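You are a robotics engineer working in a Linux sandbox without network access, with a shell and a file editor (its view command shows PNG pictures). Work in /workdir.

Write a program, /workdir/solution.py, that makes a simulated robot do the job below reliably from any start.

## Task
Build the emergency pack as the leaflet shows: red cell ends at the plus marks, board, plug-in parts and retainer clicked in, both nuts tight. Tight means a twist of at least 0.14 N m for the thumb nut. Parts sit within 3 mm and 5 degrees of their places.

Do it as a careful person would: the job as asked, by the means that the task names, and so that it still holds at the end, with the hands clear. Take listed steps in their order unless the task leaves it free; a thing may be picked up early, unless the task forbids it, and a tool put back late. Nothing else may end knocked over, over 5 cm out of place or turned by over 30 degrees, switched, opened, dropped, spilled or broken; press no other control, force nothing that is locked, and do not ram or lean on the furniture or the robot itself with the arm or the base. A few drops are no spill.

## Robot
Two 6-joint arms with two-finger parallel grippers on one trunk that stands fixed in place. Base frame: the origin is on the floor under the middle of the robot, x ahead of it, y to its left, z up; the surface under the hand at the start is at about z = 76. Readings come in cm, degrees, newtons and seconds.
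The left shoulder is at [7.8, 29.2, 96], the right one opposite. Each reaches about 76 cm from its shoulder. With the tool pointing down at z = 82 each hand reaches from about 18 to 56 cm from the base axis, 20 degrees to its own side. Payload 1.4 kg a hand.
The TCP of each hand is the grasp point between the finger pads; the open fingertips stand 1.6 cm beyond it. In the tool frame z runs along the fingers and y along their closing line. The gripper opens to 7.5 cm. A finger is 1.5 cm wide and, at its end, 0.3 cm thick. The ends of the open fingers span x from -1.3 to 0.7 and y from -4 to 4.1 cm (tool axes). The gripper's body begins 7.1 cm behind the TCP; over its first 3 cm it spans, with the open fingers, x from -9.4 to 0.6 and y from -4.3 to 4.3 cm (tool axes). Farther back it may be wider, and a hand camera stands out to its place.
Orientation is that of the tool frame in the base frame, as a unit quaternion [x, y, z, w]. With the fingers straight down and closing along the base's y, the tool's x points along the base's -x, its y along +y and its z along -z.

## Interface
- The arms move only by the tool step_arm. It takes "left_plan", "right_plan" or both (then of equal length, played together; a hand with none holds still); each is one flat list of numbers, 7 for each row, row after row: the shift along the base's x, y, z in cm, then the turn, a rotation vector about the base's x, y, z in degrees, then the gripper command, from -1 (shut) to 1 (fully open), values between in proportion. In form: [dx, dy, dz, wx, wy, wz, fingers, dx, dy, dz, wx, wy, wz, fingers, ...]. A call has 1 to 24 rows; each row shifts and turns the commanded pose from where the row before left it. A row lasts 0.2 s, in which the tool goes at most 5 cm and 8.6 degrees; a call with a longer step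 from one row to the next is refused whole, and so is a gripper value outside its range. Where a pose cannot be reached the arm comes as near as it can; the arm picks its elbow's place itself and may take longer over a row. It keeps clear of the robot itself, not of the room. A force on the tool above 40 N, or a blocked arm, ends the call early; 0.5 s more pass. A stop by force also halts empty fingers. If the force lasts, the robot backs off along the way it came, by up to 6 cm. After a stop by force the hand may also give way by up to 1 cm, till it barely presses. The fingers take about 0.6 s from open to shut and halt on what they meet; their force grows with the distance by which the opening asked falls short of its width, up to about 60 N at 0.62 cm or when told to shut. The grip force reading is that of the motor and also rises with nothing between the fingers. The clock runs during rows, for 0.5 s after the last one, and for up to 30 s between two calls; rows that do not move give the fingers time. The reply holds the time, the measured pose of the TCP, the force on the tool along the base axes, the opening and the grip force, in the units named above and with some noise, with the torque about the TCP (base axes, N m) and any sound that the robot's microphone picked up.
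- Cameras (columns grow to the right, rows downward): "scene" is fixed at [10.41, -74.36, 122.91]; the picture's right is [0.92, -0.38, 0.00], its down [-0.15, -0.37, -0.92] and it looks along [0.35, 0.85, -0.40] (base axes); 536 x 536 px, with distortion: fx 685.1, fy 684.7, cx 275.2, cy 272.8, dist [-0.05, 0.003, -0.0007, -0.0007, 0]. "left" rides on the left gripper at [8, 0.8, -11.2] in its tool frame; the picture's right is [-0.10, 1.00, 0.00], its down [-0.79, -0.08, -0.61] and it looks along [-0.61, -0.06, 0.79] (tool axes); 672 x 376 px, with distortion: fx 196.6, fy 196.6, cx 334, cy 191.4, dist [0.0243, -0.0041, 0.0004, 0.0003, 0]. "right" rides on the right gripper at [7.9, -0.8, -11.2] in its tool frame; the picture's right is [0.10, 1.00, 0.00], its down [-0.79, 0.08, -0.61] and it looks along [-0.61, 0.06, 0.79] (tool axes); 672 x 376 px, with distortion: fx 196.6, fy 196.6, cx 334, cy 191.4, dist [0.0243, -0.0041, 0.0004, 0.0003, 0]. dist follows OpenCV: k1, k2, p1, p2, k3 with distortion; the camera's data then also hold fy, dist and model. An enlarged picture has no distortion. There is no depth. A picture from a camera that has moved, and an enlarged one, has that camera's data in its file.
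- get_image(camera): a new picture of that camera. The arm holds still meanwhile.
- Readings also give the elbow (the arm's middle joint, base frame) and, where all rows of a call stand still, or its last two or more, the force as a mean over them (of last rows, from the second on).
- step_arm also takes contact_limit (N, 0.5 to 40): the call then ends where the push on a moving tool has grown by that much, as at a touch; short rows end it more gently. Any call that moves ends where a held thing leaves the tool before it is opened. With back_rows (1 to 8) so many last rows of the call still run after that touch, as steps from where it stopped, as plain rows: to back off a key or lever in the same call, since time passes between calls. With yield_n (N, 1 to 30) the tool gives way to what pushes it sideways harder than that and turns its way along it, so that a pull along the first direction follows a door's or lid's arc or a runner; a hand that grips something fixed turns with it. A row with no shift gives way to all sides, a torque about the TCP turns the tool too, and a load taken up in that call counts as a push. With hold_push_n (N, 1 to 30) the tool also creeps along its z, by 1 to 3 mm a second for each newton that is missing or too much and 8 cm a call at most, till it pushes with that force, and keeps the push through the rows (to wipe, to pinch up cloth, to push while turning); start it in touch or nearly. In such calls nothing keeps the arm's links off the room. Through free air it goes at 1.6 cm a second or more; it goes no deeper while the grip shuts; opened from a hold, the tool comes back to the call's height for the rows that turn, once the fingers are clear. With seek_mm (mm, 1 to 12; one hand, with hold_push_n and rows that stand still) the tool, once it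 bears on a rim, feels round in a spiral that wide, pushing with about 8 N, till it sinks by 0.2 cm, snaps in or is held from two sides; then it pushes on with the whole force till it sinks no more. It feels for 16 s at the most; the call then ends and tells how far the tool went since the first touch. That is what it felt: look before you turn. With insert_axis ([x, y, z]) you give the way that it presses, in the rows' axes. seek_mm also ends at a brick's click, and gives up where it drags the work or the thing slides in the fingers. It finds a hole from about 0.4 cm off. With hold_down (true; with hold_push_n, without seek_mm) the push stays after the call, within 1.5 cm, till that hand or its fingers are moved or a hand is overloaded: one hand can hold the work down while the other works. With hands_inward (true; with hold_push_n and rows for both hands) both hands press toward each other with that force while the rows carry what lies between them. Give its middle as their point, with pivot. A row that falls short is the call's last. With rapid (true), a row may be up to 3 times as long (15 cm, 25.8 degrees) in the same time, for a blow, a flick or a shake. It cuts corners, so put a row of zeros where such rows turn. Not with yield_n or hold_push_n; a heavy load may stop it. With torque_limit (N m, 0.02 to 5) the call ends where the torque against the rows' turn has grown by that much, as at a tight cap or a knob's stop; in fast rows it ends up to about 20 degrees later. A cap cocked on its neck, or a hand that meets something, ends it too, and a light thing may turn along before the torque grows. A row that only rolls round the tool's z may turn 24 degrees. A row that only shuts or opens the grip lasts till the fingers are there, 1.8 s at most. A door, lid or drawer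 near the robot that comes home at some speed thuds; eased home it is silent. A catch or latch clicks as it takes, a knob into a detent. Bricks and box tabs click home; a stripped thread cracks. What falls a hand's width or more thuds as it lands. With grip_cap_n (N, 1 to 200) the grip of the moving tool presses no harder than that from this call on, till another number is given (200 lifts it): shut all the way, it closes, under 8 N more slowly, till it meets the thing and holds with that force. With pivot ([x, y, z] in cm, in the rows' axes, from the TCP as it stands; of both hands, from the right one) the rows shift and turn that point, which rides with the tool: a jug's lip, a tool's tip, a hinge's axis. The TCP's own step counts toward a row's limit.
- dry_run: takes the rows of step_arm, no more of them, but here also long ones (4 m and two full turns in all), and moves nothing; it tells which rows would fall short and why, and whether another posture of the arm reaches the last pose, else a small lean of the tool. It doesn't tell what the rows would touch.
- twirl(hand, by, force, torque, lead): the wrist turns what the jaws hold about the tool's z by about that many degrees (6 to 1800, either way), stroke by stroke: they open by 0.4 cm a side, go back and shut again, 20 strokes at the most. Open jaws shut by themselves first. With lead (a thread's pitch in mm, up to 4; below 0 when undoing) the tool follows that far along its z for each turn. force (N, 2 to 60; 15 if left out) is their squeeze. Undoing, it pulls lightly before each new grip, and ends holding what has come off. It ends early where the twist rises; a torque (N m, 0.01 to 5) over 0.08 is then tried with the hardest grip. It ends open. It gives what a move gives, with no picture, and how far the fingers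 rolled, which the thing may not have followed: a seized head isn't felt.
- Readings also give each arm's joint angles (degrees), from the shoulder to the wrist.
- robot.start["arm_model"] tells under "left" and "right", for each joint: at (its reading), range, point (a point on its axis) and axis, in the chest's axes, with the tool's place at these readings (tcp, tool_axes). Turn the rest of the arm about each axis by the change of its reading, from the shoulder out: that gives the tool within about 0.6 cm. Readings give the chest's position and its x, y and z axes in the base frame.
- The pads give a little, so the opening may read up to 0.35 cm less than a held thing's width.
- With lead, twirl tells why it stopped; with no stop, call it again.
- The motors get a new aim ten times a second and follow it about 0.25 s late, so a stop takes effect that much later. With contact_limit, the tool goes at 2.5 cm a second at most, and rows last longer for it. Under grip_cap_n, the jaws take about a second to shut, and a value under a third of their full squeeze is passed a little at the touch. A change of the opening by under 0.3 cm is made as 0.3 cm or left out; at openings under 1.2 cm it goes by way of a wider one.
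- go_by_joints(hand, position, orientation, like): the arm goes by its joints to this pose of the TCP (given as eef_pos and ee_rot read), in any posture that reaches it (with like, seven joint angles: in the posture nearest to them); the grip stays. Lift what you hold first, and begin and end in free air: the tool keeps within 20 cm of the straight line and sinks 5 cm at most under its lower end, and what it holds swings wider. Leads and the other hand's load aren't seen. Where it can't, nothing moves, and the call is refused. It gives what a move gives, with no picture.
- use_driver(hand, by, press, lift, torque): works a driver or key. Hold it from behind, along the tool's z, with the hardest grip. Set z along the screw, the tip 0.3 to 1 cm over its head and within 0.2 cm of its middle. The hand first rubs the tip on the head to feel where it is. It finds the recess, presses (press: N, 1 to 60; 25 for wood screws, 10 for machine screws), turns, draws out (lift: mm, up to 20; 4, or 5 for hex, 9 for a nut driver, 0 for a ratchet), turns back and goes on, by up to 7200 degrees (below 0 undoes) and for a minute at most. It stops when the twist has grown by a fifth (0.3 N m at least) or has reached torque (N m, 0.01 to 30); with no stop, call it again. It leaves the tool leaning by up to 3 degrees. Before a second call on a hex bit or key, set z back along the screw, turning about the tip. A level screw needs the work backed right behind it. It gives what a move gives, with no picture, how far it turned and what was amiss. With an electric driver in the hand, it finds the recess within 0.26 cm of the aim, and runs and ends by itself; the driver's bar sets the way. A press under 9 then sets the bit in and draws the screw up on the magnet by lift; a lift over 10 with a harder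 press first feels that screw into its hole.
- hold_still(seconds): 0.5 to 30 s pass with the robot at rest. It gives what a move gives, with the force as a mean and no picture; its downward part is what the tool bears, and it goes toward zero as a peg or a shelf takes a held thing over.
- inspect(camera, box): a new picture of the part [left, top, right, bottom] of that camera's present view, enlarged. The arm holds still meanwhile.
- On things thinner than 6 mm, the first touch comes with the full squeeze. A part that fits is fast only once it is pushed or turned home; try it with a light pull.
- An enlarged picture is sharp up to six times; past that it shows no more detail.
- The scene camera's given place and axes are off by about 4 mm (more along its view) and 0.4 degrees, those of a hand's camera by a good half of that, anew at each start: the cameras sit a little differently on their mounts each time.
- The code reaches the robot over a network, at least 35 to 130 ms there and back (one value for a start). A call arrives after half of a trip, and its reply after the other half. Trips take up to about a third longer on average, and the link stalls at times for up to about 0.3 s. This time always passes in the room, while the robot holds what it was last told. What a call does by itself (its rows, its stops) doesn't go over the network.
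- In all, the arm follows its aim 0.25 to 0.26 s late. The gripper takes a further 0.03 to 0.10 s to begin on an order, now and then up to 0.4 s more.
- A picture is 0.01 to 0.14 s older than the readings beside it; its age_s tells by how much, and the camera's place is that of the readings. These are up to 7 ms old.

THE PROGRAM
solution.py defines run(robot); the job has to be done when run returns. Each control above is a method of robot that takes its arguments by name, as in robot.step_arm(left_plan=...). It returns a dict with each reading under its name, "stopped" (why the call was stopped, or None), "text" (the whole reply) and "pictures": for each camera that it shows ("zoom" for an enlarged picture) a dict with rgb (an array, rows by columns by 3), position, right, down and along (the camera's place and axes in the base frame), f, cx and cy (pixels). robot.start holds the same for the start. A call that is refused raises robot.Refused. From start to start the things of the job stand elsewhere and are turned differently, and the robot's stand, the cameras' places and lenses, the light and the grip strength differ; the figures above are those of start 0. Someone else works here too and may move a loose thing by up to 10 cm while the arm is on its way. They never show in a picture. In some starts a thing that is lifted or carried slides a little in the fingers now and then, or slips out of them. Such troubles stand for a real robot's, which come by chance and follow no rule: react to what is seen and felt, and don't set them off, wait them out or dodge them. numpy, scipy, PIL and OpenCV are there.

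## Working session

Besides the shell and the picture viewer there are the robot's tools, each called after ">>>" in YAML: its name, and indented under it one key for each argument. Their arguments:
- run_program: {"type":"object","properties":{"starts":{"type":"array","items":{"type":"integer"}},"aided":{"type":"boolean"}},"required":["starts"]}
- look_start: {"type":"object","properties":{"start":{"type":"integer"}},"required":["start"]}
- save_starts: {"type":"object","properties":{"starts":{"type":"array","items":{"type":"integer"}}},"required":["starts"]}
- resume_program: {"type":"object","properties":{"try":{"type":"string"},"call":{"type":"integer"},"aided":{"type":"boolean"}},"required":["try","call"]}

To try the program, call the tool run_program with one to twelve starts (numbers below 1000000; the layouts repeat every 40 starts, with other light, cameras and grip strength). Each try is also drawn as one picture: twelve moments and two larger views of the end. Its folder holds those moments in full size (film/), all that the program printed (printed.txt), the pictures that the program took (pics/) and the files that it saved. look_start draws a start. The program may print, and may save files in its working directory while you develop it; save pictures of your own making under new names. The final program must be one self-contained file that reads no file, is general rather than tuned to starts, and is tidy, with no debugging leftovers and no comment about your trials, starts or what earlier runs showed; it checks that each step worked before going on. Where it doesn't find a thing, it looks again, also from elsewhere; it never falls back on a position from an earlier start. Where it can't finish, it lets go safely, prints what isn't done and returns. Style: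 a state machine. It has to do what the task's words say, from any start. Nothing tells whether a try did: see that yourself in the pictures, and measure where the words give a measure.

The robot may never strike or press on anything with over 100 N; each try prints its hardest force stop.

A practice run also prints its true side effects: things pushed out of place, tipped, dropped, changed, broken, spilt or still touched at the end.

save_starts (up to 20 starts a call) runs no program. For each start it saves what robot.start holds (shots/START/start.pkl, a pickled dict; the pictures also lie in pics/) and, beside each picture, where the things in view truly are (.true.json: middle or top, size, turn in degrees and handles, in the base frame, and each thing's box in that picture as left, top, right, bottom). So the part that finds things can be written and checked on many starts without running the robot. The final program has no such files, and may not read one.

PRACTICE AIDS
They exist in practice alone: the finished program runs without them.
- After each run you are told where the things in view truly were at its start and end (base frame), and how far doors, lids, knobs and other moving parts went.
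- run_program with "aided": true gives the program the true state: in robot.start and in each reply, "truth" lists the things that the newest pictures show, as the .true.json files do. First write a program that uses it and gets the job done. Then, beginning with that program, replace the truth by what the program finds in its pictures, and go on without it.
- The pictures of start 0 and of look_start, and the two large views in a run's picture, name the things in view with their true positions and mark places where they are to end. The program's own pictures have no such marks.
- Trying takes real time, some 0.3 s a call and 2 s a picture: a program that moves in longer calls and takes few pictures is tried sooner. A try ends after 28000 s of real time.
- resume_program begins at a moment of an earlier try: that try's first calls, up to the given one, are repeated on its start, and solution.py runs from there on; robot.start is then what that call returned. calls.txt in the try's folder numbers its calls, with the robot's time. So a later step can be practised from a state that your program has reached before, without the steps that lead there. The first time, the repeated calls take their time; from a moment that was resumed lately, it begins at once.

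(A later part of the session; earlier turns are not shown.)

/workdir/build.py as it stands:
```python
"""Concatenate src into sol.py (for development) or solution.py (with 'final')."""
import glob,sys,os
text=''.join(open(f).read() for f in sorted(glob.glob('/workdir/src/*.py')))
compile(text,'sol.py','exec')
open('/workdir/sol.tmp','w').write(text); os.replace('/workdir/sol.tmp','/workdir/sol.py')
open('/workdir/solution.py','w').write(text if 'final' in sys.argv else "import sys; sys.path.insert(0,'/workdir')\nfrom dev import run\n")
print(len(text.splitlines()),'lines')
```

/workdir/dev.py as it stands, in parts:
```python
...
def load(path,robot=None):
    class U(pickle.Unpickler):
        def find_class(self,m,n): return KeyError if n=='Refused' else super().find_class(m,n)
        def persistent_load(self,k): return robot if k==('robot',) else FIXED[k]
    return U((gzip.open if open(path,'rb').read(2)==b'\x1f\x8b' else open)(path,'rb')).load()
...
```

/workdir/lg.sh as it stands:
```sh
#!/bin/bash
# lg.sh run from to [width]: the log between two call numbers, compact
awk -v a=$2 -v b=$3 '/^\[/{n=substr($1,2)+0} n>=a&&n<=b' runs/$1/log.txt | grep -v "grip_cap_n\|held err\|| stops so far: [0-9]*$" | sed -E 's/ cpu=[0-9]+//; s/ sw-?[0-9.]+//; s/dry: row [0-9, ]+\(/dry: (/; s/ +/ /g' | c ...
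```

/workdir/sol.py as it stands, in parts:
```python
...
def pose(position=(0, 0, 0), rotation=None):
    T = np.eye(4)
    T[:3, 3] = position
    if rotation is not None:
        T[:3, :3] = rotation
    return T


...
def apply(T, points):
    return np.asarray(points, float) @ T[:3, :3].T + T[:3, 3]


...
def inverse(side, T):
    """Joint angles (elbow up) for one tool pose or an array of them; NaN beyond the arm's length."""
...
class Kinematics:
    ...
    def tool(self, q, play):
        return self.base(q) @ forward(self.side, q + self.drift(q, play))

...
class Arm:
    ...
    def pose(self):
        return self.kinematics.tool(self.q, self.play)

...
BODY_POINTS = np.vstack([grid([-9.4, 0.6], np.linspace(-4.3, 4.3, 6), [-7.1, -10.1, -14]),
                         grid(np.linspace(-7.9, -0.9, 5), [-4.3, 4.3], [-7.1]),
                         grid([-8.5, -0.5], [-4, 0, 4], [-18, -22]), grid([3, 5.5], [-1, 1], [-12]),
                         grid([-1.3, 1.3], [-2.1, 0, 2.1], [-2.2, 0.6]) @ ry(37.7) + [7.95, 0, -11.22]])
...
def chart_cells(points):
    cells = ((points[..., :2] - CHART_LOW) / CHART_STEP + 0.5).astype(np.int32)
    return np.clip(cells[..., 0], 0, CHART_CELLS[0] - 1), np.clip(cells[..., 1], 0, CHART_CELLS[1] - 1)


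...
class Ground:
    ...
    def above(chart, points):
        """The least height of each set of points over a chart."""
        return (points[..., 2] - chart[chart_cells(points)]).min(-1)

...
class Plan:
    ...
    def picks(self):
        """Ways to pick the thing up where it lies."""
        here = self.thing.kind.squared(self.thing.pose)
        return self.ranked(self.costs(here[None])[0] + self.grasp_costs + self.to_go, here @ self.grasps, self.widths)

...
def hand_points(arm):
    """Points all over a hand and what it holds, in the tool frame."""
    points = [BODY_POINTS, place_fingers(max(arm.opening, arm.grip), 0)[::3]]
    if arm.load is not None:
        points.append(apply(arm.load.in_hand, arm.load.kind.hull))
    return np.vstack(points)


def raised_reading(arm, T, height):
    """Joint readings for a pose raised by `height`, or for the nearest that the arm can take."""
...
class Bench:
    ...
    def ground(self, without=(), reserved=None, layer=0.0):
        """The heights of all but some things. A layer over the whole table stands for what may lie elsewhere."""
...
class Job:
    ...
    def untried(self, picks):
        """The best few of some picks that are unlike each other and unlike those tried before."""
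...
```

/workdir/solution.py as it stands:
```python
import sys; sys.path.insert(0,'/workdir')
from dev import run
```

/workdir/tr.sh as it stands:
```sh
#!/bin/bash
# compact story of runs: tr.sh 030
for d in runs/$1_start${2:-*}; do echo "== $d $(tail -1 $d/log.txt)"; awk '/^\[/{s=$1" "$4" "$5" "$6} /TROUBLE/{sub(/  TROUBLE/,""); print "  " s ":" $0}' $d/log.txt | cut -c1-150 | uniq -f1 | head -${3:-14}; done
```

>>> run_program:
  starts: [134,128,123,131,160,161,162,164,165,166,167,169]

```text
start 134: the program ran to its end; ended at 2114 s after 1712 calls; force stops 0; side effects: none; picture: runs/038_start134/film.png
truly, at the start (base frame, cm): pack case middle [51.1, 4.4, 78.5], turned -117.0 degrees; battery cell middle [54.7, -16.9, 76.7], turned -123.0 degrees; battery cell middle [42.6, -20.5, 77.1], turned 13.0 degrees; battery cell middle [41.0, -32.2, 77.4], turned 78.0 degrees; pack cover middle [34.2, 8.4, 77.3], turned 85.0 degrees; control board middle [59.8, -27.2, 77.0], turned -171.0 degrees; fuse carrier middle [76.5, 37.3, 76.5], turned 68.0 degrees; current selector middle [39.9, 26.0, 76.6], turned -63.0 degrees; test button middle [57.4, 21.4, 77.1], turned 3.0 degrees; lamp terminal middle [50.1, 28.7, 77.1], turned 99.0 degrees; mains terminal middle [51.9, 45.0, 76.5], turned 111.0 degrees; cell retainer middle [37.5, 33.6, 76.9], turned 5.0 degrees; thumb nut middle [35.2, -14.8, 76.6], turned -149.0 degrees; thumb nut middle [34.4, -24.2, 76.6], turned -3.0 degrees; kitting block middle [50.4, 30.4, 76.6], turned -91.0 degrees; cell rest middle [44.4, -28.8, 76.8], turned -100.0 degrees
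truly, at the end (base frame, cm): pack case middle [45.1, 3.7, 78.5], turned -101.0 degrees; battery cell middle [46.7, 11.0, 77.2], turned -102.0 degrees; battery cell middle [47.2, 13.8, 77.2], turned -102.0 degrees; battery cell middle [46.2, 8.3, 77.2], turned -101.0 degrees; pack cover middle [45.2, 3.6, 78.7], turned -101.0 degrees; control board middle [44.3, -0.6, 77.7], turned -102.0 degrees; current selector middle [45.0, 3.0, 77.9], turned -102.0 degrees; test button middle [43.9, -2.5, 78.6], turned 77.0 degrees; lamp terminal middle [43.5, -4.5, 77.9], turned 78.0 degrees; mains terminal middle [43.1, -6.5, 77.9], turned -102.0 degrees; cell retainer middle [46.6, 11.1, 77.8], turned 79.0 degrees; thumb nut middle [42.6, -8.7, 80.6], turned -20.0 degrees; thumb nut middle [47.6, 16.2, 80.6], turned 60.0 degrees; cell rest middle [44.4, -28.8, 76.8], turned -100.0 degrees; kitting block middle [50.4, 30.4, 76.6], turned -91.0 degrees
The pack is built.

start 128: the program ran to its end; ended at 2213 s after 1892 calls; force stops 0; side effects: none; picture: runs/038_start128/film.png
truly, at the start (base frame, cm): pack case middle [50.0, 7.0, 78.5], turned -90.0 degrees; battery cell middle [45.9, -18.1, 77.5], turned -118.0 degrees; battery cell middle [36.8, -17.5, 76.7], turned -53.0 degrees; battery cell middle [63.2, -26.4, 76.7], turned -167.0 degrees; pack cover middle [34.9, 8.9, 77.3], turned 76.0 degrees; control board middle [60.7, -6.9, 77.0], turned 111.0 degrees; fuse carrier middle [40.2, 34.8, 76.5], turned 178.0 degrees; current selector middle [62.5, 4.3, 76.6], turned -132.0 degrees; test button middle [73.4, 28.7, 76.5], turned -87.0 degrees; lamp terminal middle [34.0, 33.2, 76.5], turned -9.0 degrees; mains terminal middle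 [44.2, 17.6, 76.5], turned 8.0 degrees; cell retainer middle [58.9, 18.5, 76.9], turned -99.0 degrees; thumb nut middle [31.6, -14.0, 76.6], turned -66.0 degrees; thumb nut middle [31.8, -20.0, 76.6], turned -86.0 degrees; kitting block middle [50.0, 36.0, 76.6], turned -90.0 degrees; cell rest middle [43.9, -21.7, 76.8], turned -118.0 degrees
truly, at the end (base frame, cm): pack case middle [35.8, 8.6, 78.5], turned -93.0 degrees; battery cell middle [36.4, 18.8, 77.2], turned -93.0 degrees; battery cell middle [36.3, 16.1, 77.2], turned -93.0 degrees; battery cell middle [36.1, 13.2, 77.2], turned -93.0 degrees; pack cover middle [35.8, 8.5, 78.7], turned -93.0 degrees; control board middle [35.6, 4.2, 77.7], turned -93.0 degrees; fuse carrier middle [35.9, 10.0, 77.9], turned -93.0 degrees; test button middle [35.5, 2.2, 78.6], turned -4.0 degrees; lamp terminal middle [35.5, 0.2, 77.9], turned -92.0 degrees; mains terminal middle [35.4, -1.8, 77.9], turned 87.0 degrees; cell retainer middle [36.2, 16.1, 77.8], turned -93.0 degrees; thumb nut middle [35.2, -4.1, 80.6], turned -137.0 degrees; thumb nut middle [36.5, 21.2, 80.6], turned 156.0 degrees; kitting block middle [50.1, 36.0, 76.6], turned -90.0 degrees; cell rest middle [44.0, -21.6, 76.8], turned -118.0 degrees
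The pack is built.

start 123: the program ran to its end; ended at 1986 s after 1702 calls; force stops 0; side effects: none; picture: runs/038_start123/film.png
truly, at the start (base frame, cm): pack case middle [37.7, 6.0, 78.5], turned -85.0 degrees; battery cell middle [37.3, -12.7, 76.7], turned -128.0 degrees; battery cell middle [44.8, -25.3, 76.7], turned -46.0 degrees; battery cell middle [21.9, -30.6, 76.7], turned 97.0 degrees; pack cover middle [23.7, 0.6, 77.3], turned 101.0 degrees; control board middle [50.0, -9.7, 77.0], turned -120.0 degrees; fuse carrier middle [27.0, 27.2, 76.5], turned 157.0 degrees; current selector middle [40.6, 41.8, 77.2], turned 76.0 degrees; test button middle [54.5, 23.2, 76.5], turned -94.0 degrees; lamp terminal middle [44.9, 7.8, 76.5], turned -157.0 degrees; mains terminal middle [50.3, 8.9, 76.5], turned 10.0 degrees; cell retainer middle [39.5, 27.6, 77.5], turned -116.0 degrees; thumb nut middle [21.7, -21.3, 76.6], turned -28.0 degrees; thumb nut middle [28.5, -30.4, 76.6], turned -113.0 degrees; cell rest middle [36.0, -25.0, 76.8], turned -90.0 degrees; kitting block middle [43.7, 33.8, 76.6], turned -90.0 degrees
truly, at the end (base frame, cm): pack case middle [38.3, 6.5, 78.5], turned -87.0 degrees; battery cell middle [37.8, 16.9, 77.2], turned -87.0 degrees; battery cell middle [37.8, 14.0, 77.2], turned -87.0 degrees; battery cell middle [37.9, 11.2, 77.2], turned -87.0 degrees; pack cover middle [38.2, 6.4, 78.7], turned -87.0 degrees; control board middle [38.5, 2.1, 77.7], turned -87.0 degrees; fuse carrier middle [38.2, 7.9, 77.9], turned 93.0 degrees; current selector middle [38.3, 5.7, 77.9], turned 93.0 degrees; test button middle [38.6, 0.1, 78.6], turned 92.0 degrees; lamp terminal middle [38.7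, -1.9, 77.9], turned -87.0 degrees; mains terminal middle [38.8, -3.9, 77.9], turned -87.0 degrees; cell retainer middle [37.9, 14.0, 77.8], turned -86.0 degrees; thumb nut middle [37.6, 19.2, 80.6], turned -108.0 degrees; thumb nut middle [38.9, -6.2, 80.6], turned -109.0 degrees; kitting block middle [43.7, 33.9, 76.6], turned -90.0 degrees; cell rest middle [36.0, -25.0, 76.8], turned -90.0 degrees
The pack is built.

start 131: the program ran to its end; ended at 2022 s after 1615 calls; force stops 0; side effects: none; picture: runs/038_start131/film.png
truly, at the start (base frame, cm): pack case middle [37.0, 6.6, 78.5], turned -78.0 degrees; battery cell middle [51.1, -3.9, 76.7], turned 60.0 degrees; battery cell middle [51.6, -17.5, 76.7], turned -90.0 degrees; battery cell middle [33.2, -28.7, 77.0], turned 163.0 degrees; pack cover middle [21.3, 10.2, 77.3], turned -93.0 degrees; control board middle [55.5, -26.2, 77.0], turned -38.0 degrees; fuse carrier middle [23.1, 28.3, 76.5], turned 108.0 degrees; current selector middle [27.7, 46.7, 76.6], turned 171.0 degrees; test button middle [46.2, 14.1, 76.5], turned -75.0 degrees; lamp terminal middle [54.3, 4.8, 76.5], turned -102.0 degrees; mains terminal middle [22.9, 43.8, 76.5], turned -146.0 degrees; cell retainer middle [51.5, 20.9, 76.9], turned 178.0 degrees; thumb nut middle [23.7, -10.0, 76.6], turned 143.0 degrees; thumb nut middle [28.6, -24.2, 76.6], turned 111.0 degrees; cell rest middle [36.0, -20.0, 76.8], turned -90.0 degrees; kitting block middle [40.0, 36.0, 76.6], turned -90.0 degrees
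truly, at the end (base frame, cm): pack case middle [37.4, 7.0, 78.5], turned -83.0 degrees; battery cell middle [36.9, 11.6, 77.2], turned -83.0 degrees; battery cell middle [36.1, 17.1, 77.2], turned -83.0 degrees; pack cover middle [37.5, 6.9, 78.7], turned -83.0 degrees; control board middle [37.9, 2.6, 77.7], turned -83.0 degrees; fuse carrier middle [37.2, 8.4, 77.9], turned -83.0 degrees; current selector middle [37.5, 6.2, 77.9], turned 97.0 degrees; test button middle [38.2, 0.6, 78.6], turned 8.0 degrees; lamp terminal middle [38.4, -1.4, 77.9], turned 97.0 degrees; mains terminal middle [38.7, -3.3, 77.9], turned 98.0 degrees; cell retainer middle [36.4, 14.4, 77.8], turned 98.0 degrees; thumb nut middle [35.8, 19.6, 80.6], turned 30.0 degrees; thumb nut middle [39.0, -5.6, 80.6], turned -95.0 degrees; kitting block middle [40.0, 36.0, 76.6], turned -90.0 degrees; cell rest middle [36.0, -20.0, 76.8], turned -90.0 degrees
The pack is built.

start 160: the program ran to its end; ended at 2158 s after 1640 calls; force stops 0; side effects: none; picture: runs/038_start160/film.png
truly, at the start (base frame, cm): pack case middle [39.2, 5.8, 78.5], turned -90.0 degrees; battery cell middle [28.8, -13.8, 77.0], turned -136.0 degrees; battery cell middle [32.8, -20.2, 77.3], turned 76.0 degrees; battery cell middle [47.4, -28.1, 76.7], turned -54.0 degrees; pack cover middle [23.3, 9.3, 77.3], turned 94.0 degrees; control board middle [51.4, -9.4, 77.0], turned 81.0 degrees; fuse carrier middle [46.2, 42.2, 77.1], turned -42.0 degrees; current selector middle [24.9, 32.3, 76.6], turned 60.0 degrees; test button middle [51.8, 4.7, 76.5], turned -12.0 degrees; lamp terminal middle [30.6, 19.8, 76.5], turned -35.0 degrees; mains terminal middle [29.5, 31.7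, 76.5], turned -156.0 degrees; cell retainer middle [38.3, 32.8, 77.5], turned 163.0 degrees; thumb nut middle [31.4, -0.1, 76.6], turned -91.0 degrees; thumb nut middle [22.3, -11.1, 76.6], turned -122.0 degrees; kitting block middle [43.8, 35.4, 76.6], turned -117.0 degrees; cell rest middle [29.9, -22.1, 76.8], turned -81.0 degrees
truly, at the end (base frame, cm): pack case middle [39.3, 5.8, 78.5], turned -89.0 degrees; battery cell middle [39.1, 16.1, 77.2], turned -89.0 degrees; battery cell middle [39.3, 10.5, 77.2], turned -89.0 degrees; battery cell middle [39.1, 13.2, 77.2], turned -89.0 degrees; pack cover middle [39.3, 5.7, 78.7], turned -89.0 degrees; control board middle [39.3, 1.4, 77.7], turned -89.0 degrees; fuse carrier middle [39.3, 7.2, 77.9], turned 90.0 degrees; current selector middle [39.3, 5.0, 77.9], turned -89.0 degrees; test button middle [39.4, -0.6, 78.6], turned -91.0 degrees; lamp terminal middle [39.4, -2.6, 77.9], turned -89.0 degrees; mains terminal middle [39.4, -4.6, 77.9], turned 91.0 degrees; cell retainer middle [39.2, 13.3, 77.8], turned -89.0 degrees; thumb nut middle [39.5, -6.9, 80.6], turned 97.0 degrees; thumb nut middle [22.1, -11.0, 76.6], turned -122.0 degrees; cell rest middle [29.9, -22.1, 76.8], turned -81.0 degrees
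Not done: nut 2. The last trouble: the left arm finds no way out.

start 161: the program ran to its end; ended at 2141 s after 1831 calls; force stops 0; side effects: none; picture: runs/038_start161/film.png
truly, at the start (base frame, cm): pack case middle [38.1, 7.0, 78.5], turned -85.0 degrees; battery cell middle [46.9, -18.6, 76.7], turned 162.0 degrees; battery cell middle [30.9, -27.7, 76.7], turned 68.0 degrees; battery cell middle [46.9, -25.2, 76.7], turned 140.0 degrees; pack cover middle [22.1, 3.0, 77.3], turned -90.0 degrees; control board middle [57.5, -28.0, 77.0], turned -119.0 degrees; fuse carrier middle [50.6, 48.1, 76.5], turned 139.0 degrees; current selector middle [58.0, 37.9, 76.6], turned -169.0 degrees; test button middle [27.6, 12.9, 76.5], turned -91.0 degrees; lamp terminal middle [26.1, 32.5, 76.5], turned -116.0 degrees; mains terminal middle [52.9, 39.5, 76.5], turned -80.0 degrees; cell retainer middle [34.2, 38.9, 77.5], turned -141.0 degrees; thumb nut middle [28.3, -10.0, 76.6], turned -151.0 degrees; thumb nut middle [29.3, -16.0, 76.6], turned 97.0 degrees; kitting block middle [40.0, 36.0, 76.6], turned -90.0 degrees; cell rest middle [36.0, -20.0, 76.8], turned -90.0 degrees
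truly, at the end (base frame, cm): pack case middle [38.6, 7.9, 78.5], turned -84.0 degrees; battery cell middle [37.7, 18.2, 77.2], turned -84.0 degrees; battery cell middle [38.2, 12.6, 77.2], turned 95.0 degrees; battery cell middle [37.9, 15.3, 77.2], turned -84.0 degrees; pack cover middle [38.7, 7.8, 78.7], turned -85.0 degrees; control board middle [39.0, 3.5, 77.7], turned -85.0 degrees; fuse carrier middle [38.5, 9.3, 77.9], turned 96.0 degrees; test button middle [39.2, 1.5, 78.6], turned -85.0 degrees; lamp terminal middle [39.4, -0.5, 77.9], turned -85.0 degrees; cell retainer middle [37.9, 15.3, 77.8], turned 95.0 degrees; thumb nut middle [39.8, -4.8, 80.6], turned 49.0 degrees; thumb nut middle [37.4, 20.5, 80.6], turned -32.0 degrees; kitting block middle [40.0, 36.0, 76.6], turned -90.0 degrees; cell rest middle [36.0, -20.0, 76.8], turned -90.0 degrees
The pack is built.

start 162: the program ran to its end; ended at 2111 s after 1770 calls; force stops 0; side effects: none; picture: runs/038_start162/film.png
truly, at the start (base frame, cm): pack case middle [60.5, -6.7, 78.5], turned 65.0 degrees; battery cell middle [58.6, -27.6, 76.7], turned -166.0 degrees; battery cell middle [51.0, -35.0, 77.5], turned -90.0 degrees; battery cell middle [51.0, -38.9, 77.5], turned -90.0 degrees; pack cover middle [45.4, -9.7, 77.3], turned -98.0 degrees; control board middle [68.3, -38.3, 77.0], turned 117.0 degrees; fuse carrier middle [39.6, 11.1, 76.5], turned -18.0 degrees; current selector middle [68.5, 10.9, 76.6], turned -132.0 degrees; test button middle [72.9, 28.0, 76.5], turned -86.0 degrees; lamp terminal middle [41.2, 26.3, 76.5], turned 123.0 degrees; mains terminal middle [42.6, 15.7, 76.5], turned -7.0 degrees; cell retainer middle [48.1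, 27.1, 77.5], turned -169.0 degrees; thumb nut middle [36.8, -8.0, 76.6], turned 147.0 degrees; thumb nut middle [37.2, -25.6, 76.6], turned -74.0 degrees; kitting block middle [53.9, 21.8, 76.6], turned -93.0 degrees; cell rest middle [51.0, -35.0, 76.8], turned -90.0 degrees
truly, at the end (base frame, cm): pack case middle [44.2, -10.4, 78.5], turned 101.0 degrees; battery cell middle [46.0, -20.6, 77.2], turned 100.0 degrees; battery cell middle [45.0, -15.0, 77.2], turned 101.0 degrees; battery cell middle [45.5, -17.7, 77.2], turned 101.0 degrees; pack cover middle [44.2, -10.3, 78.7], turned 100.0 degrees; control board middle [43.4, -6.1, 77.7], turned 101.0 degrees; fuse carrier middle [44.4, -11.8, 77.9], turned -79.0 degrees; current selector middle [44.0, -9.6, 77.9], turned 101.0 degrees; test button middle [43.0, -4.1, 78.6], turned 100.0 degrees; lamp terminal middle [42.6, -2.1, 77.9], turned 101.0 degrees; mains terminal middle [42.2, -0.2, 77.9], turned -79.0 degrees; cell retainer middle [45.6, -17.8, 77.8], turned 101.0 degrees; thumb nut middle [41.8, 2.1, 80.6], turned 109.0 degrees; thumb nut middle [46.5, -22.9, 80.6], turned 55.0 degrees; cell rest middle [51.0, -34.8, 76.8], turned -90.0 degrees; kitting block middle [53.9, 21.8, 76.6], turned -93.0 degrees
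The pack is built.

start 164: the program ran to its end; ended at 2267 s after 1793 calls; force stops 0; side effects: none; picture: runs/038_start164/film.png
truly, at the start (base frame, cm): pack case middle [42.5, -9.4, 78.5], turned -90.0 degrees; battery cell middle [57.2, -18.3, 76.7], turned 94.0 degrees; battery cell middle [42.0, -48.7, 76.7], turned -40.0 degrees; battery cell middle [39.3, -36.4, 77.5], turned -88.0 degrees; pack cover middle [30.2, -1.2, 77.3], turned -96.0 degrees; control board middle [56.9, -43.2, 77.0], turned -147.0 degrees; fuse carrier middle [45.0, 28.0, 77.1], turned 5.0 degrees; current selector middle [61.7, 12.6, 76.6], turned -49.0 degrees; test button middle [61.3, -5.9, 76.5], turned -179.0 degrees; lamp terminal middle [33.5, 21.1, 76.5], turned 142.0 degrees; mains terminal middle [51.7, -6.8, 76.5], turned -150.0 degrees; cell retainer middle [41.1, 12.3, 77.5], turned 104.0 degrees; thumb nut middle [31.8, -27.4, 76.6], turned -166.0 degrees; thumb nut middle [27.8, -34.9, 76.6], turned -82.0 degrees; kitting block middle [46.0, 19.5, 76.6], turned -103.0 degrees; cell rest middle [39.1, -32.5, 76.8], turned -88.0 degrees
truly, at the end (base frame, cm): pack case middle [43.1, -8.1, 78.5], turned -86.0 degrees; battery cell middle [42.5, 2.2, 77.2], turned -86.0 degrees; battery cell middle [42.6, -0.6, 77.2], turned -86.0 degrees; pack cover middle [43.3, -8.2, 78.7], turned -86.0 degrees; control board middle [43.4, -12.5, 77.7], turned -86.0 degrees; fuse carrier middle [43.1, -6.7, 77.9], turned 94.0 degrees; current selector middle [43.2, -8.9, 77.9], turned -86.0 degrees; test button middle [43.6, -14.5, 78.6], turned 94.0 degrees; lamp terminal middle [43.7, -16.5, 77.9], turned 94.0 degrees; cell retainer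 middle [42.6, -0.6, 77.8], turned 94.0 degrees; thumb nut middle [44.0, -20.7, 80.6], turned 116.0 degrees; thumb nut middle [42.3, 4.6, 80.6], turned 37.0 degrees; cell rest middle [39.1, -32.3, 76.8], turned -88.0 degrees; kitting block middle [46.1, 19.5, 76.6], turned -102.0 degrees
The pack is built.

start 165: the program ran to its end; ended at 2186 s after 1883 calls; force stops 0; side effects: none; picture: runs/038_start165/film.png
truly, at the start (base frame, cm): pack case middle [48.5, 2.2, 78.5], turned -86.0 degrees; battery cell middle [47.7, -18.0, 77.5], turned -92.0 degrees; battery cell middle [47.5, -22.0, 77.5], turned -92.0 degrees; battery cell middle [37.7, -33.7, 76.7], turned 81.0 degrees; pack cover middle [34.9, 7.6, 77.3], turned -110.0 degrees; control board middle [69.3, -15.4, 77.0], turned -142.0 degrees; fuse carrier middle [57.6, 24.1, 76.5], turned 89.0 degrees; current selector middle [50.2, 20.6, 76.6], turned -123.0 degrees; test button middle [45.5, 41.5, 77.1], turned 141.0 degrees; lamp terminal middle [32.5, 37.1, 76.5], turned 158.0 degrees; mains terminal middle [63.0, -1.4, 76.5], turned -152.0 degrees; cell retainer middle [45.5, 29.0, 77.4], turned -33.0 degrees; thumb nut middle [34.8, -13.9, 76.6], turned -166.0 degrees; thumb nut middle [35.6, -27.6, 76.6], turned 109.0 degrees; cell rest middle [47.5, -22.0, 76.8], turned -92.0 degrees; kitting block middle [51.1, 40.6, 76.6], turned -94.0 degrees
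truly, at the end (base frame, cm): pack case middle [43.5, 4.5, 78.5], turned -114.0 degrees; battery cell middle [47.7, 14.0, 77.2], turned -114.0 degrees; battery cell middle [46.6, 11.4, 77.2], turned -114.0 degrees; battery cell middle [45.5, 8.8, 77.2], turned -114.0 degrees; pack cover middle [43.6, 4.4, 78.7], turned -114.0 degrees; fuse carrier middle [44.1, 5.8, 77.9], turned 66.0 degrees; current selector middle [43.2, 3.8, 77.9], turned -114.0 degrees; test button middle [40.9, -1.3, 78.6], turned -115.0 degrees; lamp terminal middle [40.1, -3.2, 77.9], turned 66.0 degrees; cell retainer middle [46.6, 11.4, 77.8], turned -114.0 degrees; thumb nut middle [48.7, 16.1, 80.6], turned 171.0 degrees; thumb nut middle [38.4, -7.1, 80.6], turned -55.0 degrees; kitting block middle [50.9, 40.4, 76.6], turned -95.0 degrees; cell rest middle [47.5, -21.9, 76.8], turned -92.0 degrees
The pack is built.

start 166: the program ran to its end; ended at 2083 s after 1804 calls; force stops 0; side effects: none; picture: runs/038_start166/film.png
truly, at the start (base frame, cm): pack case middle [46.4, -5.7, 78.5], turned -100.0 degrees; battery cell middle [31.3, -28.3, 76.7], turned -161.0 degrees; battery cell middle [36.8, -19.4, 76.7], turned 41.0 degrees; battery cell middle [37.2, -38.3, 77.0], turned -32.0 degrees; pack cover middle [31.5, 1.8, 77.3], turned -99.0 degrees; control board middle [55.0, -31.5, 77.0], turned -58.0 degrees; fuse carrier middle [55.0, 14.1, 76.5], turned -165.0 degrees; current selector middle [47.5, 11.3, 76.6], turned 28.0 degrees; test button middle [48.0, 40.7, 76.6], turned -125.0 degrees; lamp terminal middle [59.2, 33.5, 76.5], turned 118.0 degrees; mains terminal middle [58.3, 24.3, 76.5], turned 140.0 degrees; cell retainer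 middle [29.1, 26.4, 76.9], turned 74.0 degrees; thumb nut middle [28.7, -16.7, 76.6], turned -174.0 degrees; thumb nut middle [28.3, -32.2, 76.6], turned -63.0 degrees; cell rest middle [41.0, -30.0, 76.8], turned -90.0 degrees; kitting block middle [45.0, 26.0, 76.6], turned -90.0 degrees
truly, at the end (base frame, cm): pack case middle [45.3, -6.3, 78.5], turned -68.0 degrees; battery cell middle [42.4, 0.7, 77.2], turned -68.0 degrees; pack cover middle [45.3, -6.3, 78.7], turned -68.0 degrees; control board middle [46.9, -10.4, 77.7], turned -68.0 degrees; fuse carrier middle [44.8, -5.0, 77.9], turned -68.0 degrees; current selector middle [45.6, -7.0, 77.9], turned 112.0 degrees; test button middle [47.7, -12.2, 78.6], turned -67.0 degrees; lamp terminal middle [48.4, -14.1, 77.9], turned 112.0 degrees; cell retainer middle [42.5, 0.6, 77.8], turned 112.0 degrees; thumb nut middle [40.5, 5.5, 80.6], turned -108.0 degrees; thumb nut middle [50.1, -18.1, 80.6], turned -129.0 degrees; cell rest middle [41.0, -30.0, 76.8], turned -90.0 degrees; kitting block middle [45.0, 26.0, 76.6], turned -90.0 degrees
The pack is built.

start 167: the program ran to its end; ended at 1984 s after 1637 calls; force stops 0; side effects: none; picture: runs/038_start167/film.png
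truly, at the start (base frame, cm): pack case middle [59.3, 1.4, 78.5], turned 106.0 degrees; battery cell middle [53.7, -17.3, 77.1], turned 176.0 degrees; battery cell middle [56.2, -27.2, 77.0], turned -114.0 degrees; battery cell middle [65.6, -37.8, 76.7], turned 86.0 degrees; pack cover middle [41.9, -0.6, 77.3], turned -92.0 degrees; control board middle [65.0, -19.3, 77.0], turned -14.0 degrees; fuse carrier middle [48.7, 14.8, 76.5], turned -67.0 degrees; current selector middle [40.5, 19.7, 76.6], turned -71.0 degrees; test button middle [65.4, 40.2, 76.7], turned -11.0 degrees; lamp terminal middle [52.2, 41.8, 77.1], turned 3.0 degrees; mains terminal middle [55.4, 32.2, 77.1], turned 10.0 degrees; cell retainer middle [50.8, 37.0, 77.5], turned -150.0 degrees; thumb nut middle [36.8, -19.9, 76.6], turned -163.0 degrees; thumb nut middle [46.4, -35.7, 76.6], turned -33.0 degrees; kitting block middle [55.6, 33.4, 76.6], turned -101.0 degrees; cell rest middle [51.0, -25.0, 76.8], turned -90.0 degrees
truly, at the end (base frame, cm): pack case middle [37.9, -0.4, 78.5], turned 86.0 degrees; battery cell middle [37.2, -10.6, 77.2], turned 86.0 degrees; battery cell middle [37.4, -7.9, 77.2], turned 86.0 degrees; battery cell middle [37.6, -5.2, 77.2], turned 86.0 degrees; pack cover middle [37.9, -0.4, 78.7], turned 86.0 degrees; control board middle [38.2, 4.0, 77.7], turned 86.0 degrees; fuse carrier middle [37.8, -1.8, 77.9], turned -94.0 degrees; current selector middle [38.0, 0.4, 77.9], turned 86.0 degrees; test button middle [38.3, 6.0, 78.6], turned 85.0 degrees; lamp terminal middle [38.5, 8.0, 77.9], turned 86.0 degrees; cell retainer middle [37.4, -7.9, 77.8], turned 86.0 degrees; thumb nut middle [38.8, 12.3, 80.6], turned 111.0 degrees; thumb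 nut middle [37.1, -13.1, 80.6], turned 135.0 degrees; kitting block middle [55.6, 33.4, 76.6], turned -101.0 degrees; cell rest middle [51.0, -25.0, 76.8], turned -90.0 degrees
The pack is built.

start 169: the program ran to its end; ended at 2268 s after 1899 calls; force stops 0; side effects: none; picture: runs/038_start169/film.png
truly, at the start (base frame, cm): pack case middle [52.5, 4.6, 78.5], turned -97.0 degrees; battery cell middle [53.2, -20.1, 77.5], turned -87.0 degrees; battery cell middle [39.7, -33.9, 76.7], turned -169.0 degrees; battery cell middle [46.6, -13.5, 76.7], turned -86.0 degrees; pack cover middle [39.6, 5.5, 77.3], turned -85.0 degrees; control board middle [66.0, -12.9, 77.0], turned -96.0 degrees; fuse carrier middle [59.1, 50.8, 76.5], turned -27.0 degrees; current selector middle [61.7, 17.7, 76.6], turned -78.0 degrees; test button middle [68.7, 0.1, 76.5], turned 73.0 degrees; lamp terminal middle [43.8, 23.7, 76.5], turned 34.0 degrees; mains terminal middle [59.4, 21.7, 76.5], turned 8.0 degrees; cell retainer middle [44.2, 30.3, 76.9], turned -139.0 degrees; thumb nut middle [38.6, -13.8, 76.6], turned 102.0 degrees; thumb nut middle [36.1, -19.4, 76.6], turned 6.0 degrees; kitting block middle [55.0, 36.0, 76.6], turned -90.0 degrees; cell rest middle [53.5, -24.2, 76.8], turned -87.0 degrees
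truly, at the end (base frame, cm): pack case middle [38.5, 6.2, 78.5], turned -92.0 degrees; battery cell middle [38.6, 10.9, 77.2], turned -92.0 degrees; battery cell middle [38.8, 16.5, 77.2], turned 88.0 degrees; battery cell middle [38.7, 13.7, 77.2], turned -92.0 degrees; pack cover middle [38.4, 6.2, 78.7], turned -92.0 degrees; control board middle [38.3, 1.8, 77.7], turned -92.0 degrees; fuse carrier middle [38.5, 7.6, 77.9], turned -92.0 degrees; current selector middle [38.4, 5.4, 77.9], turned 88.0 degrees; test button middle [38.2, -0.2, 78.6], turned 87.0 degrees; lamp terminal middle [38.1, -2.2, 77.9], turned -92.0 degrees; mains terminal middle [38.1, -4.2, 77.9], turned 88.0 degrees; cell retainer middle [38.7, 13.7, 77.8], turned -92.0 degrees; thumb nut middle [38.9, 18.9, 80.6], turned -84.0 degrees; thumb nut middle [38.0, -6.5, 80.6], turned -138.0 degrees; kitting block middle [55.0, 36.0, 76.6], turned -90.0 degrees; cell rest middle [53.5, -24.2, 76.8], turned -87.0 degrees
The pack is built.
```

```bash
cd /workdir && python3 build.py final >/dev/null; ./tr.sh 038 '*' 6 | cut -c1-170; grep -n -m1 "finds no way" runs/038_start160/log.txt; grep -c FAULT runs/038*/log.txt | grep -v ":0"
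```

```text
== runs/038_start123 END calls 1702 t=1986 cpu=212 real=2382
  [564] PICK mains : the mains is not where it was
== runs/038_start128 END calls 1892 t=2213 cpu=242 real=2557
  [841] DRAG button : there is no way to go on with the button
  [871] PICK button : the left arm was stopped in row 1 (left hand): the held thing left the tool; the commanded pose is now the measured one
  [1158] PICK cell 3: the cell 3 is not where it was
== runs/038_start131 END calls 1615 t=2022 cpu=196 real=2343
  [1020] PICK cover : the left arm was stopped in row 16 (left hand): the arm was blocked (arm near the robot's body); the commanded pose is now the m
  [1025] PICK cover : the right arm was stopped in row 22 (right hand): the arm was blocked (arm near the robot's body); the commanded pose is now the
  [1063] DRAG cover : there is no way to go on with the cover
== runs/038_start134 END calls 1712 t=2114 cpu=221 real=2485
  [436] DRAG fuse : there is no way to go on with the fuse
== runs/038_start160 END calls 1640 t=2158 cpu=425 real=2485
  [476] CARRY fuse : the left arm was stopped in row 13 (left hand): the held thing left the tool; the commanded pose is now the measured one
  [1102] PICK retainer : the retainer is not where it was
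  [1526] CARRY nut 2: there is no way to take the nut 2 on
  [1586] LOCATE nut 2: the left arm finds no way out
  [1592] LOCATE nut 2: a pose lies out of reach
  [1594] LOCATE nut 2: the left arm finds no way out
== runs/038_start161 END calls 1831 t=2141 cpu=227 real=2480
  [290] CARRY board : the right arm was stopped in row 18 (right hand): the held thing left the tool; the commanded pose is now the measured one
  [1133] CARRY cell 3: the right arm was stopped in row 6 (right hand): the held thing left the tool; the commanded pose is now the measured one
  [1270] PICK cover : the left arm was stopped in row 7 (left hand): the arm was blocked (arm near the robot's body); the commanded pose is now the me
  [1290] DRAG cover : there is no way to go on with the cover
== runs/038_start162 END calls 1770 t=2111 cpu=225 real=2501
  [802] DRAG button : there is no way to go on with the button
== runs/038_start164 END calls 1793 t=2267 cpu=239 real=2618
  [972] CARRY cell 3: the right arm was stopped in row 21 (right hand): the held thing left the tool; the commanded pose is now the measured one
  [1028] PICK retainer : the retainer is not where it was
  [1561] THREAD nut 2: the case is not where it was
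== runs/038_start165 END calls 1883 t=2186 cpu=242 real=2552
  [1142] DRAG retainer : there is no way to go on with the retainer
== runs/038_start166 END calls 1804 t=2083 cpu=235 real=2505
== runs/038_start167 END calls 1637 t=1984 cpu=213 real=2389
== runs/038_start169 END calls 1899 t=2268 cpu=257 real=2623
  [668] INSERT fuse : the fuse has slid in the hand
  [905] DRAG button : there is no way to go on with the button
  [1043] PICK cell 1: the right arm was stopped in row 4 (right hand): the held thing left the tool; the commanded pose is now the measured one
  [1191] PICK retainer : the retainer is not where it was
  [1338] CARRY cover : the right arm was stopped in row 5 (right hand): the held thing left the tool; the commanded pose is now the measured one
730:  TROUBLE the left arm finds no way out
```

```bash
cd /workdir && n=$(grep -n -m1 "finds no way" runs/038_start160/log.txt | cut -d: -f1); sed -n "$((n-30)),$((n+16))p" runs/038_start160/log.txt | cut -c1-220; ls runs/038_start160/st | tail -100 | head -30 | tr '\n' ' '
```

```text
  hover left [27.97  7.99 77.98] lean/y (1, 30) q [ 47.  33. 111.  37.  90. -13.]
  hover left [27.97 -1.99 77.98] lean/y (1, 0) q [ 59.  46.  88.  47.  91. -31.]
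  hover left [27.98  8.02 77.98] lean/y (1, -30) q [ 53.  28. 120.  33.  91. -67.]
  hover left [28.02 -2.02 77.98] lean/y (1, 150) q [ 49.  35. 106.  38.  89. 109.]
  hover left [28.01 -2.03 77.98] lean/y (1, 120) q [49. 40. 99. 42. 89. 79.]
  hover left [27.98 -2.02 77.98] lean/y (1, 60) q [53. 47. 86. 48. 90. 23.]
  hover left [27.99 -2.03 77.98] lean/y (1, 90) q [50. 44. 91. 46. 90. 50.]
  hover left [28.01  7.97 77.98] lean/y (1, 120) q [ 37.  28. 119.  33.  89.  67.]
  hover left [27.98  7.98 77.98] lean/y (1, 60) q [ 43.  33. 111.  37.  90.  13.]
  TROUBLE there is no way to take the nut 2 on
[1536] t=1895 cpu=276 RECOVER nut 2
[1538] t=1914 cpu=276 CHOOSE nut 2
[1538] t=1914 cpu=276 LAY_DOWN nut 2
  hover left [29.97  0.01 77.98] lean/y (1, 0) q [ 55.  45.  90.  46.  91. -35.]
  hover left [29.97 -0.01 77.98] lean/y (1, 30) q [52. 46. 87. 48. 90. -8.]
  hover left [29.97 10.01 77.98] lean/y (1, 0) q [ 46.  31. 115.  35.  91. -44.]
  hover left [29.98  0.02 77.98] lean/y (1, -30) q [ 58.  41.  97.  43.  91. -62.]
  hover left [30.02  9.98 77.98] lean/y (1, 150) q [ 31.  25. 124.  31.  89.  91.]
  hover left [29.98 10.02 77.98] lean/y (1, -30) q [ 48.  27. 120.  32.  91. -72.]
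  hover left [29.97  9.99 77.98] lean/y (1, 30) q [ 43.  33. 111.  37.  90. -17.]
  hover left [27.97 10.01 77.98] lean/y (1, 0) q [ 48.  29. 118.  33.  91. -42.]
  hover left [28.02  9.98 77.98] lean/y (1, 150) q [ 33.  22. 128.  29.  89.  93.]
  hover left [27.97  9.99 77.98] lean/y (1, 30) q [ 45.  31. 115.  35.  90. -15.]
  hover left [30.02 -0.02 77.98] lean/y (1, 150) q [ 45.  35. 107.  38.  89. 105.]
  hover left [30.01 -0.03 77.98] lean/y (1, 120) q [45. 40. 99. 42. 89. 75.]
   descend 12.60:-0 12.45:1 12.16:1 11.77:-1 11.53:1 11.29:1 11.14:1 10.86:-0 10.61:1 10.34:1 10.09:0 9.92:2 9.54:0 9.33:0 9.09:-1 8.83:-0 8.61:0 8.41:1 8.07:0 7.93:-0 7.53:-0 7.37:0 7.12:-0 6.88:0 6.57:-0 6.37:1 6.17:1 
   #1585 step_arm {'grip_cap_n': 200.0} F [-0.9, 2.8, 0.0] g 0.1 M 0.0 o 2.81 z 78.53 |  | 
[1586] t=1969 cpu=290 CHOOSE nut 2
[1586] t=1969 cpu=290 LOCATE nut 2
  examine [ 22.95 -11.11  76.65] ['nut 2']
  TROUBLE the left arm finds no way out
[1586] t=1969 cpu=291 RECOVER nut 2
[1589] t=1974 cpu=292 CHOOSE nut 2
[1589] t=1974 cpu=292 LOCATE nut 2
  TROUBLE the left arm finds no way out
[1589] t=1974 cpu=298 RECOVER nut 2
[1592] t=1984 cpu=298 CHOOSE nut 2
[1592] t=1984 cpu=298 LOCATE nut 2
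  TROUBLE a pose lies out of reach
[1592] t=1984 cpu=301 RECOVER nut 2
[1594] t=1990 cpu=301 CHOOSE nut 2
[1594] t=1990 cpu=301 LOCATE nut 2
  TROUBLE the left arm finds no way out
[1594] t=1990 cpu=309 RECOVER nut 2
[1596] t=2000 cpu=309 CHOOSE nut 2
[1596] t=2000 cpu=309 LOCATE nut 2
[1596] t=2000 cpu=309 CHOOSE nut 2
1507_PICK.pkl 1526_CARRY.pkl 1526_RECOVER.pkl 1529_CARRY.pkl 1529_CHOOSE.pkl 1529_RECOVER.pkl 1532_CARRY.pkl 1532_CHOOSE.pkl 1532_RECOVER.pkl 1534_CARRY.pkl 1534_CHOOSE.pkl 1534_RECOVER.pkl 1536_CARRY.pkl 1536_CHOOSE.pkl 1536_RECOVER.pkl 1538_CHOOSE.pkl 1538_LAY_DOWN.pkl 1586_CHOOSE.pkl 1586_LOCATE.pkl 1586_RECOVER.pkl 1589_CHOOSE.pkl 1589_LOCATE.pkl 1589_RECOVER.pkl 1592_CHOOSE.pkl 1592_LOCATE.pkl 1592_RECOVER.pkl 1594_CHOOSE.pkl 1594_LOCATE.pkl 1594_RECOVER.pkl 1596_CHOOSE.pkl 
```

```bash
cd /workdir && ./lg.sh 038_start160 1500 1527 200 | grep -v "hover" | head -30; cat > tmp/a.py <<'E'
from dev import *
job,*_=load('runs/038_start160/st/1526_CARRY.pkl')
w=job.worker; arm=job.arm; print(arm.side,arm.q,arm.pose)
for a in w.arms: print(a.side,a.q,a.pose[:3,3])
g=job.bench.ground(layer=4.2); P=apply(arm.pose,hand_points(arm))
print('min x',P[:,0].min(),'above',g.above(g.wide,P), P[(P[:,2]-g.wide[chart_cells(P)]).argmin()])
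for h in (0,2.5,5,10,15,22):
    try:
        q=raised_reading(arm,arm.pose,h); T=arm.kinematics.tool(q,arm.play); P=apply(T,hand_points(arm)); print(h,q,T[:3,3],P[:,0].min(),g.above(g.wide,P))
    except Trouble as e: print(h,e)
job,*_=load('runs/038_start160/st/1507_PICK.pkl')
for c,a,T,wd in job.untried(job.plan.picks()):
    P=apply(T,BODY_POINTS); print(round(c,2),a.side,T[:3,3],inverse(a.side,T).round(),P[:,0].min())
E
./py tmp/a.py
```

```text
[1505] t=1815 CHECK nut 1
 191 case s0.68 moved [-0. -0.04 0.04] [-0.2 0.1 -0.4]
 192 seat_nut 1 s0.74 moved [0.02 0.02 0.08] [ 1.3 -0.5 -0. ]
[1507] t=1817 CHOOSE nut 1
[1507] t=1817 PICK nut 2
 pick left nut 2 [ 23.13 -11.19 76.65] width 2.16 lean/y (0, 30) q [67. 60. 60. 59. 90. 7.]
 193 nut 2 s0.69 moved [-0.11 0.02 -0.02] [-0.2 -0.1 0. ]
 descend 1.13:0 0.61:2 0.06:1
 194 held_nut 2 s0.66 moved [-0.05 0.02 0.01] [ 0.3 -0.9 -0. ]
 -> True opening 2.12
[1526] t=1841 CARRY nut 2
 TROUBLE there is no way to take the nut 2 on
[1526] t=1841 RECOVER nut 2
left [65.81 56.78 59.67 65.67 88.24  8.81] [[ -0.5    0.87   0.    22.97]
 [  0.87   0.5   -0.   -11.22]
 [ -0.     0.    -1.    80.59]
 [  0.     0.     0.     1.  ]]
left [65.81 56.78 59.67 65.67 88.24  8.81] [ 22.97 -11.22  80.59]
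right [-29.88   7.58 101.41  73.16  89.84 -25.53] [ 28.02 -44.88  96.1 ]
min x 15.959398750066555 above -37.276253152998066 [15.96 -3.3  92.72]
0 [65.81 56.78 59.67 65.67 88.24  8.81] [ 22.97 -11.22  80.59] 15.959397787622162 -37.276251549795575
2.5 [65.79 55.29 56.71 70.13 88.24  8.78] [ 22.97 -11.22  83.09] 15.959397975381762 -34.776252143704596
5 [65.77 54.35 52.73 75.04 88.24  8.76] [ 22.97 -11.22  85.59] 15.959398170791298 -32.276252787859065
10 [65.72 55.   40.14 84.   88.24  8.71] [ 23.46 -12.34  90.4 ] 16.213139270030336 8.127397012999879
15 [65.63 53.06 32.17 84.   88.24  8.63] [ 24.55 -14.75  95.2 ] 16.590499559913457 12.744854711796918
22 [65.43 43.21 33.32 84.   88.24  8.42] [ 24.32 -13.91 102.62] 15.843829754291015 -19.726346983027057
3.92 left [ 23.13 -11.19  77.9 ] [67. 60. 60. 59. 90.  7.] 16.152896843686648
4.23 right [ 23.13 -11.19  77.9 ] [ 54.  22. 129.  29.  90. -36.] 18.82994624516903
4.42 right [ 23.13 -11.39  77.88] [ 50.  15. 138.  19.  84. -40.] 18.828844915724694
4.47 left [ 23.13 -11.19  77.9 ] [ 69.  59.  62.  59.  90. -21.] 18.826237174191235
4.54 right [ 23.13 -11.    77.88] [ 57.  29. 121.  38.  95. -33.] 18.830550246474225
```

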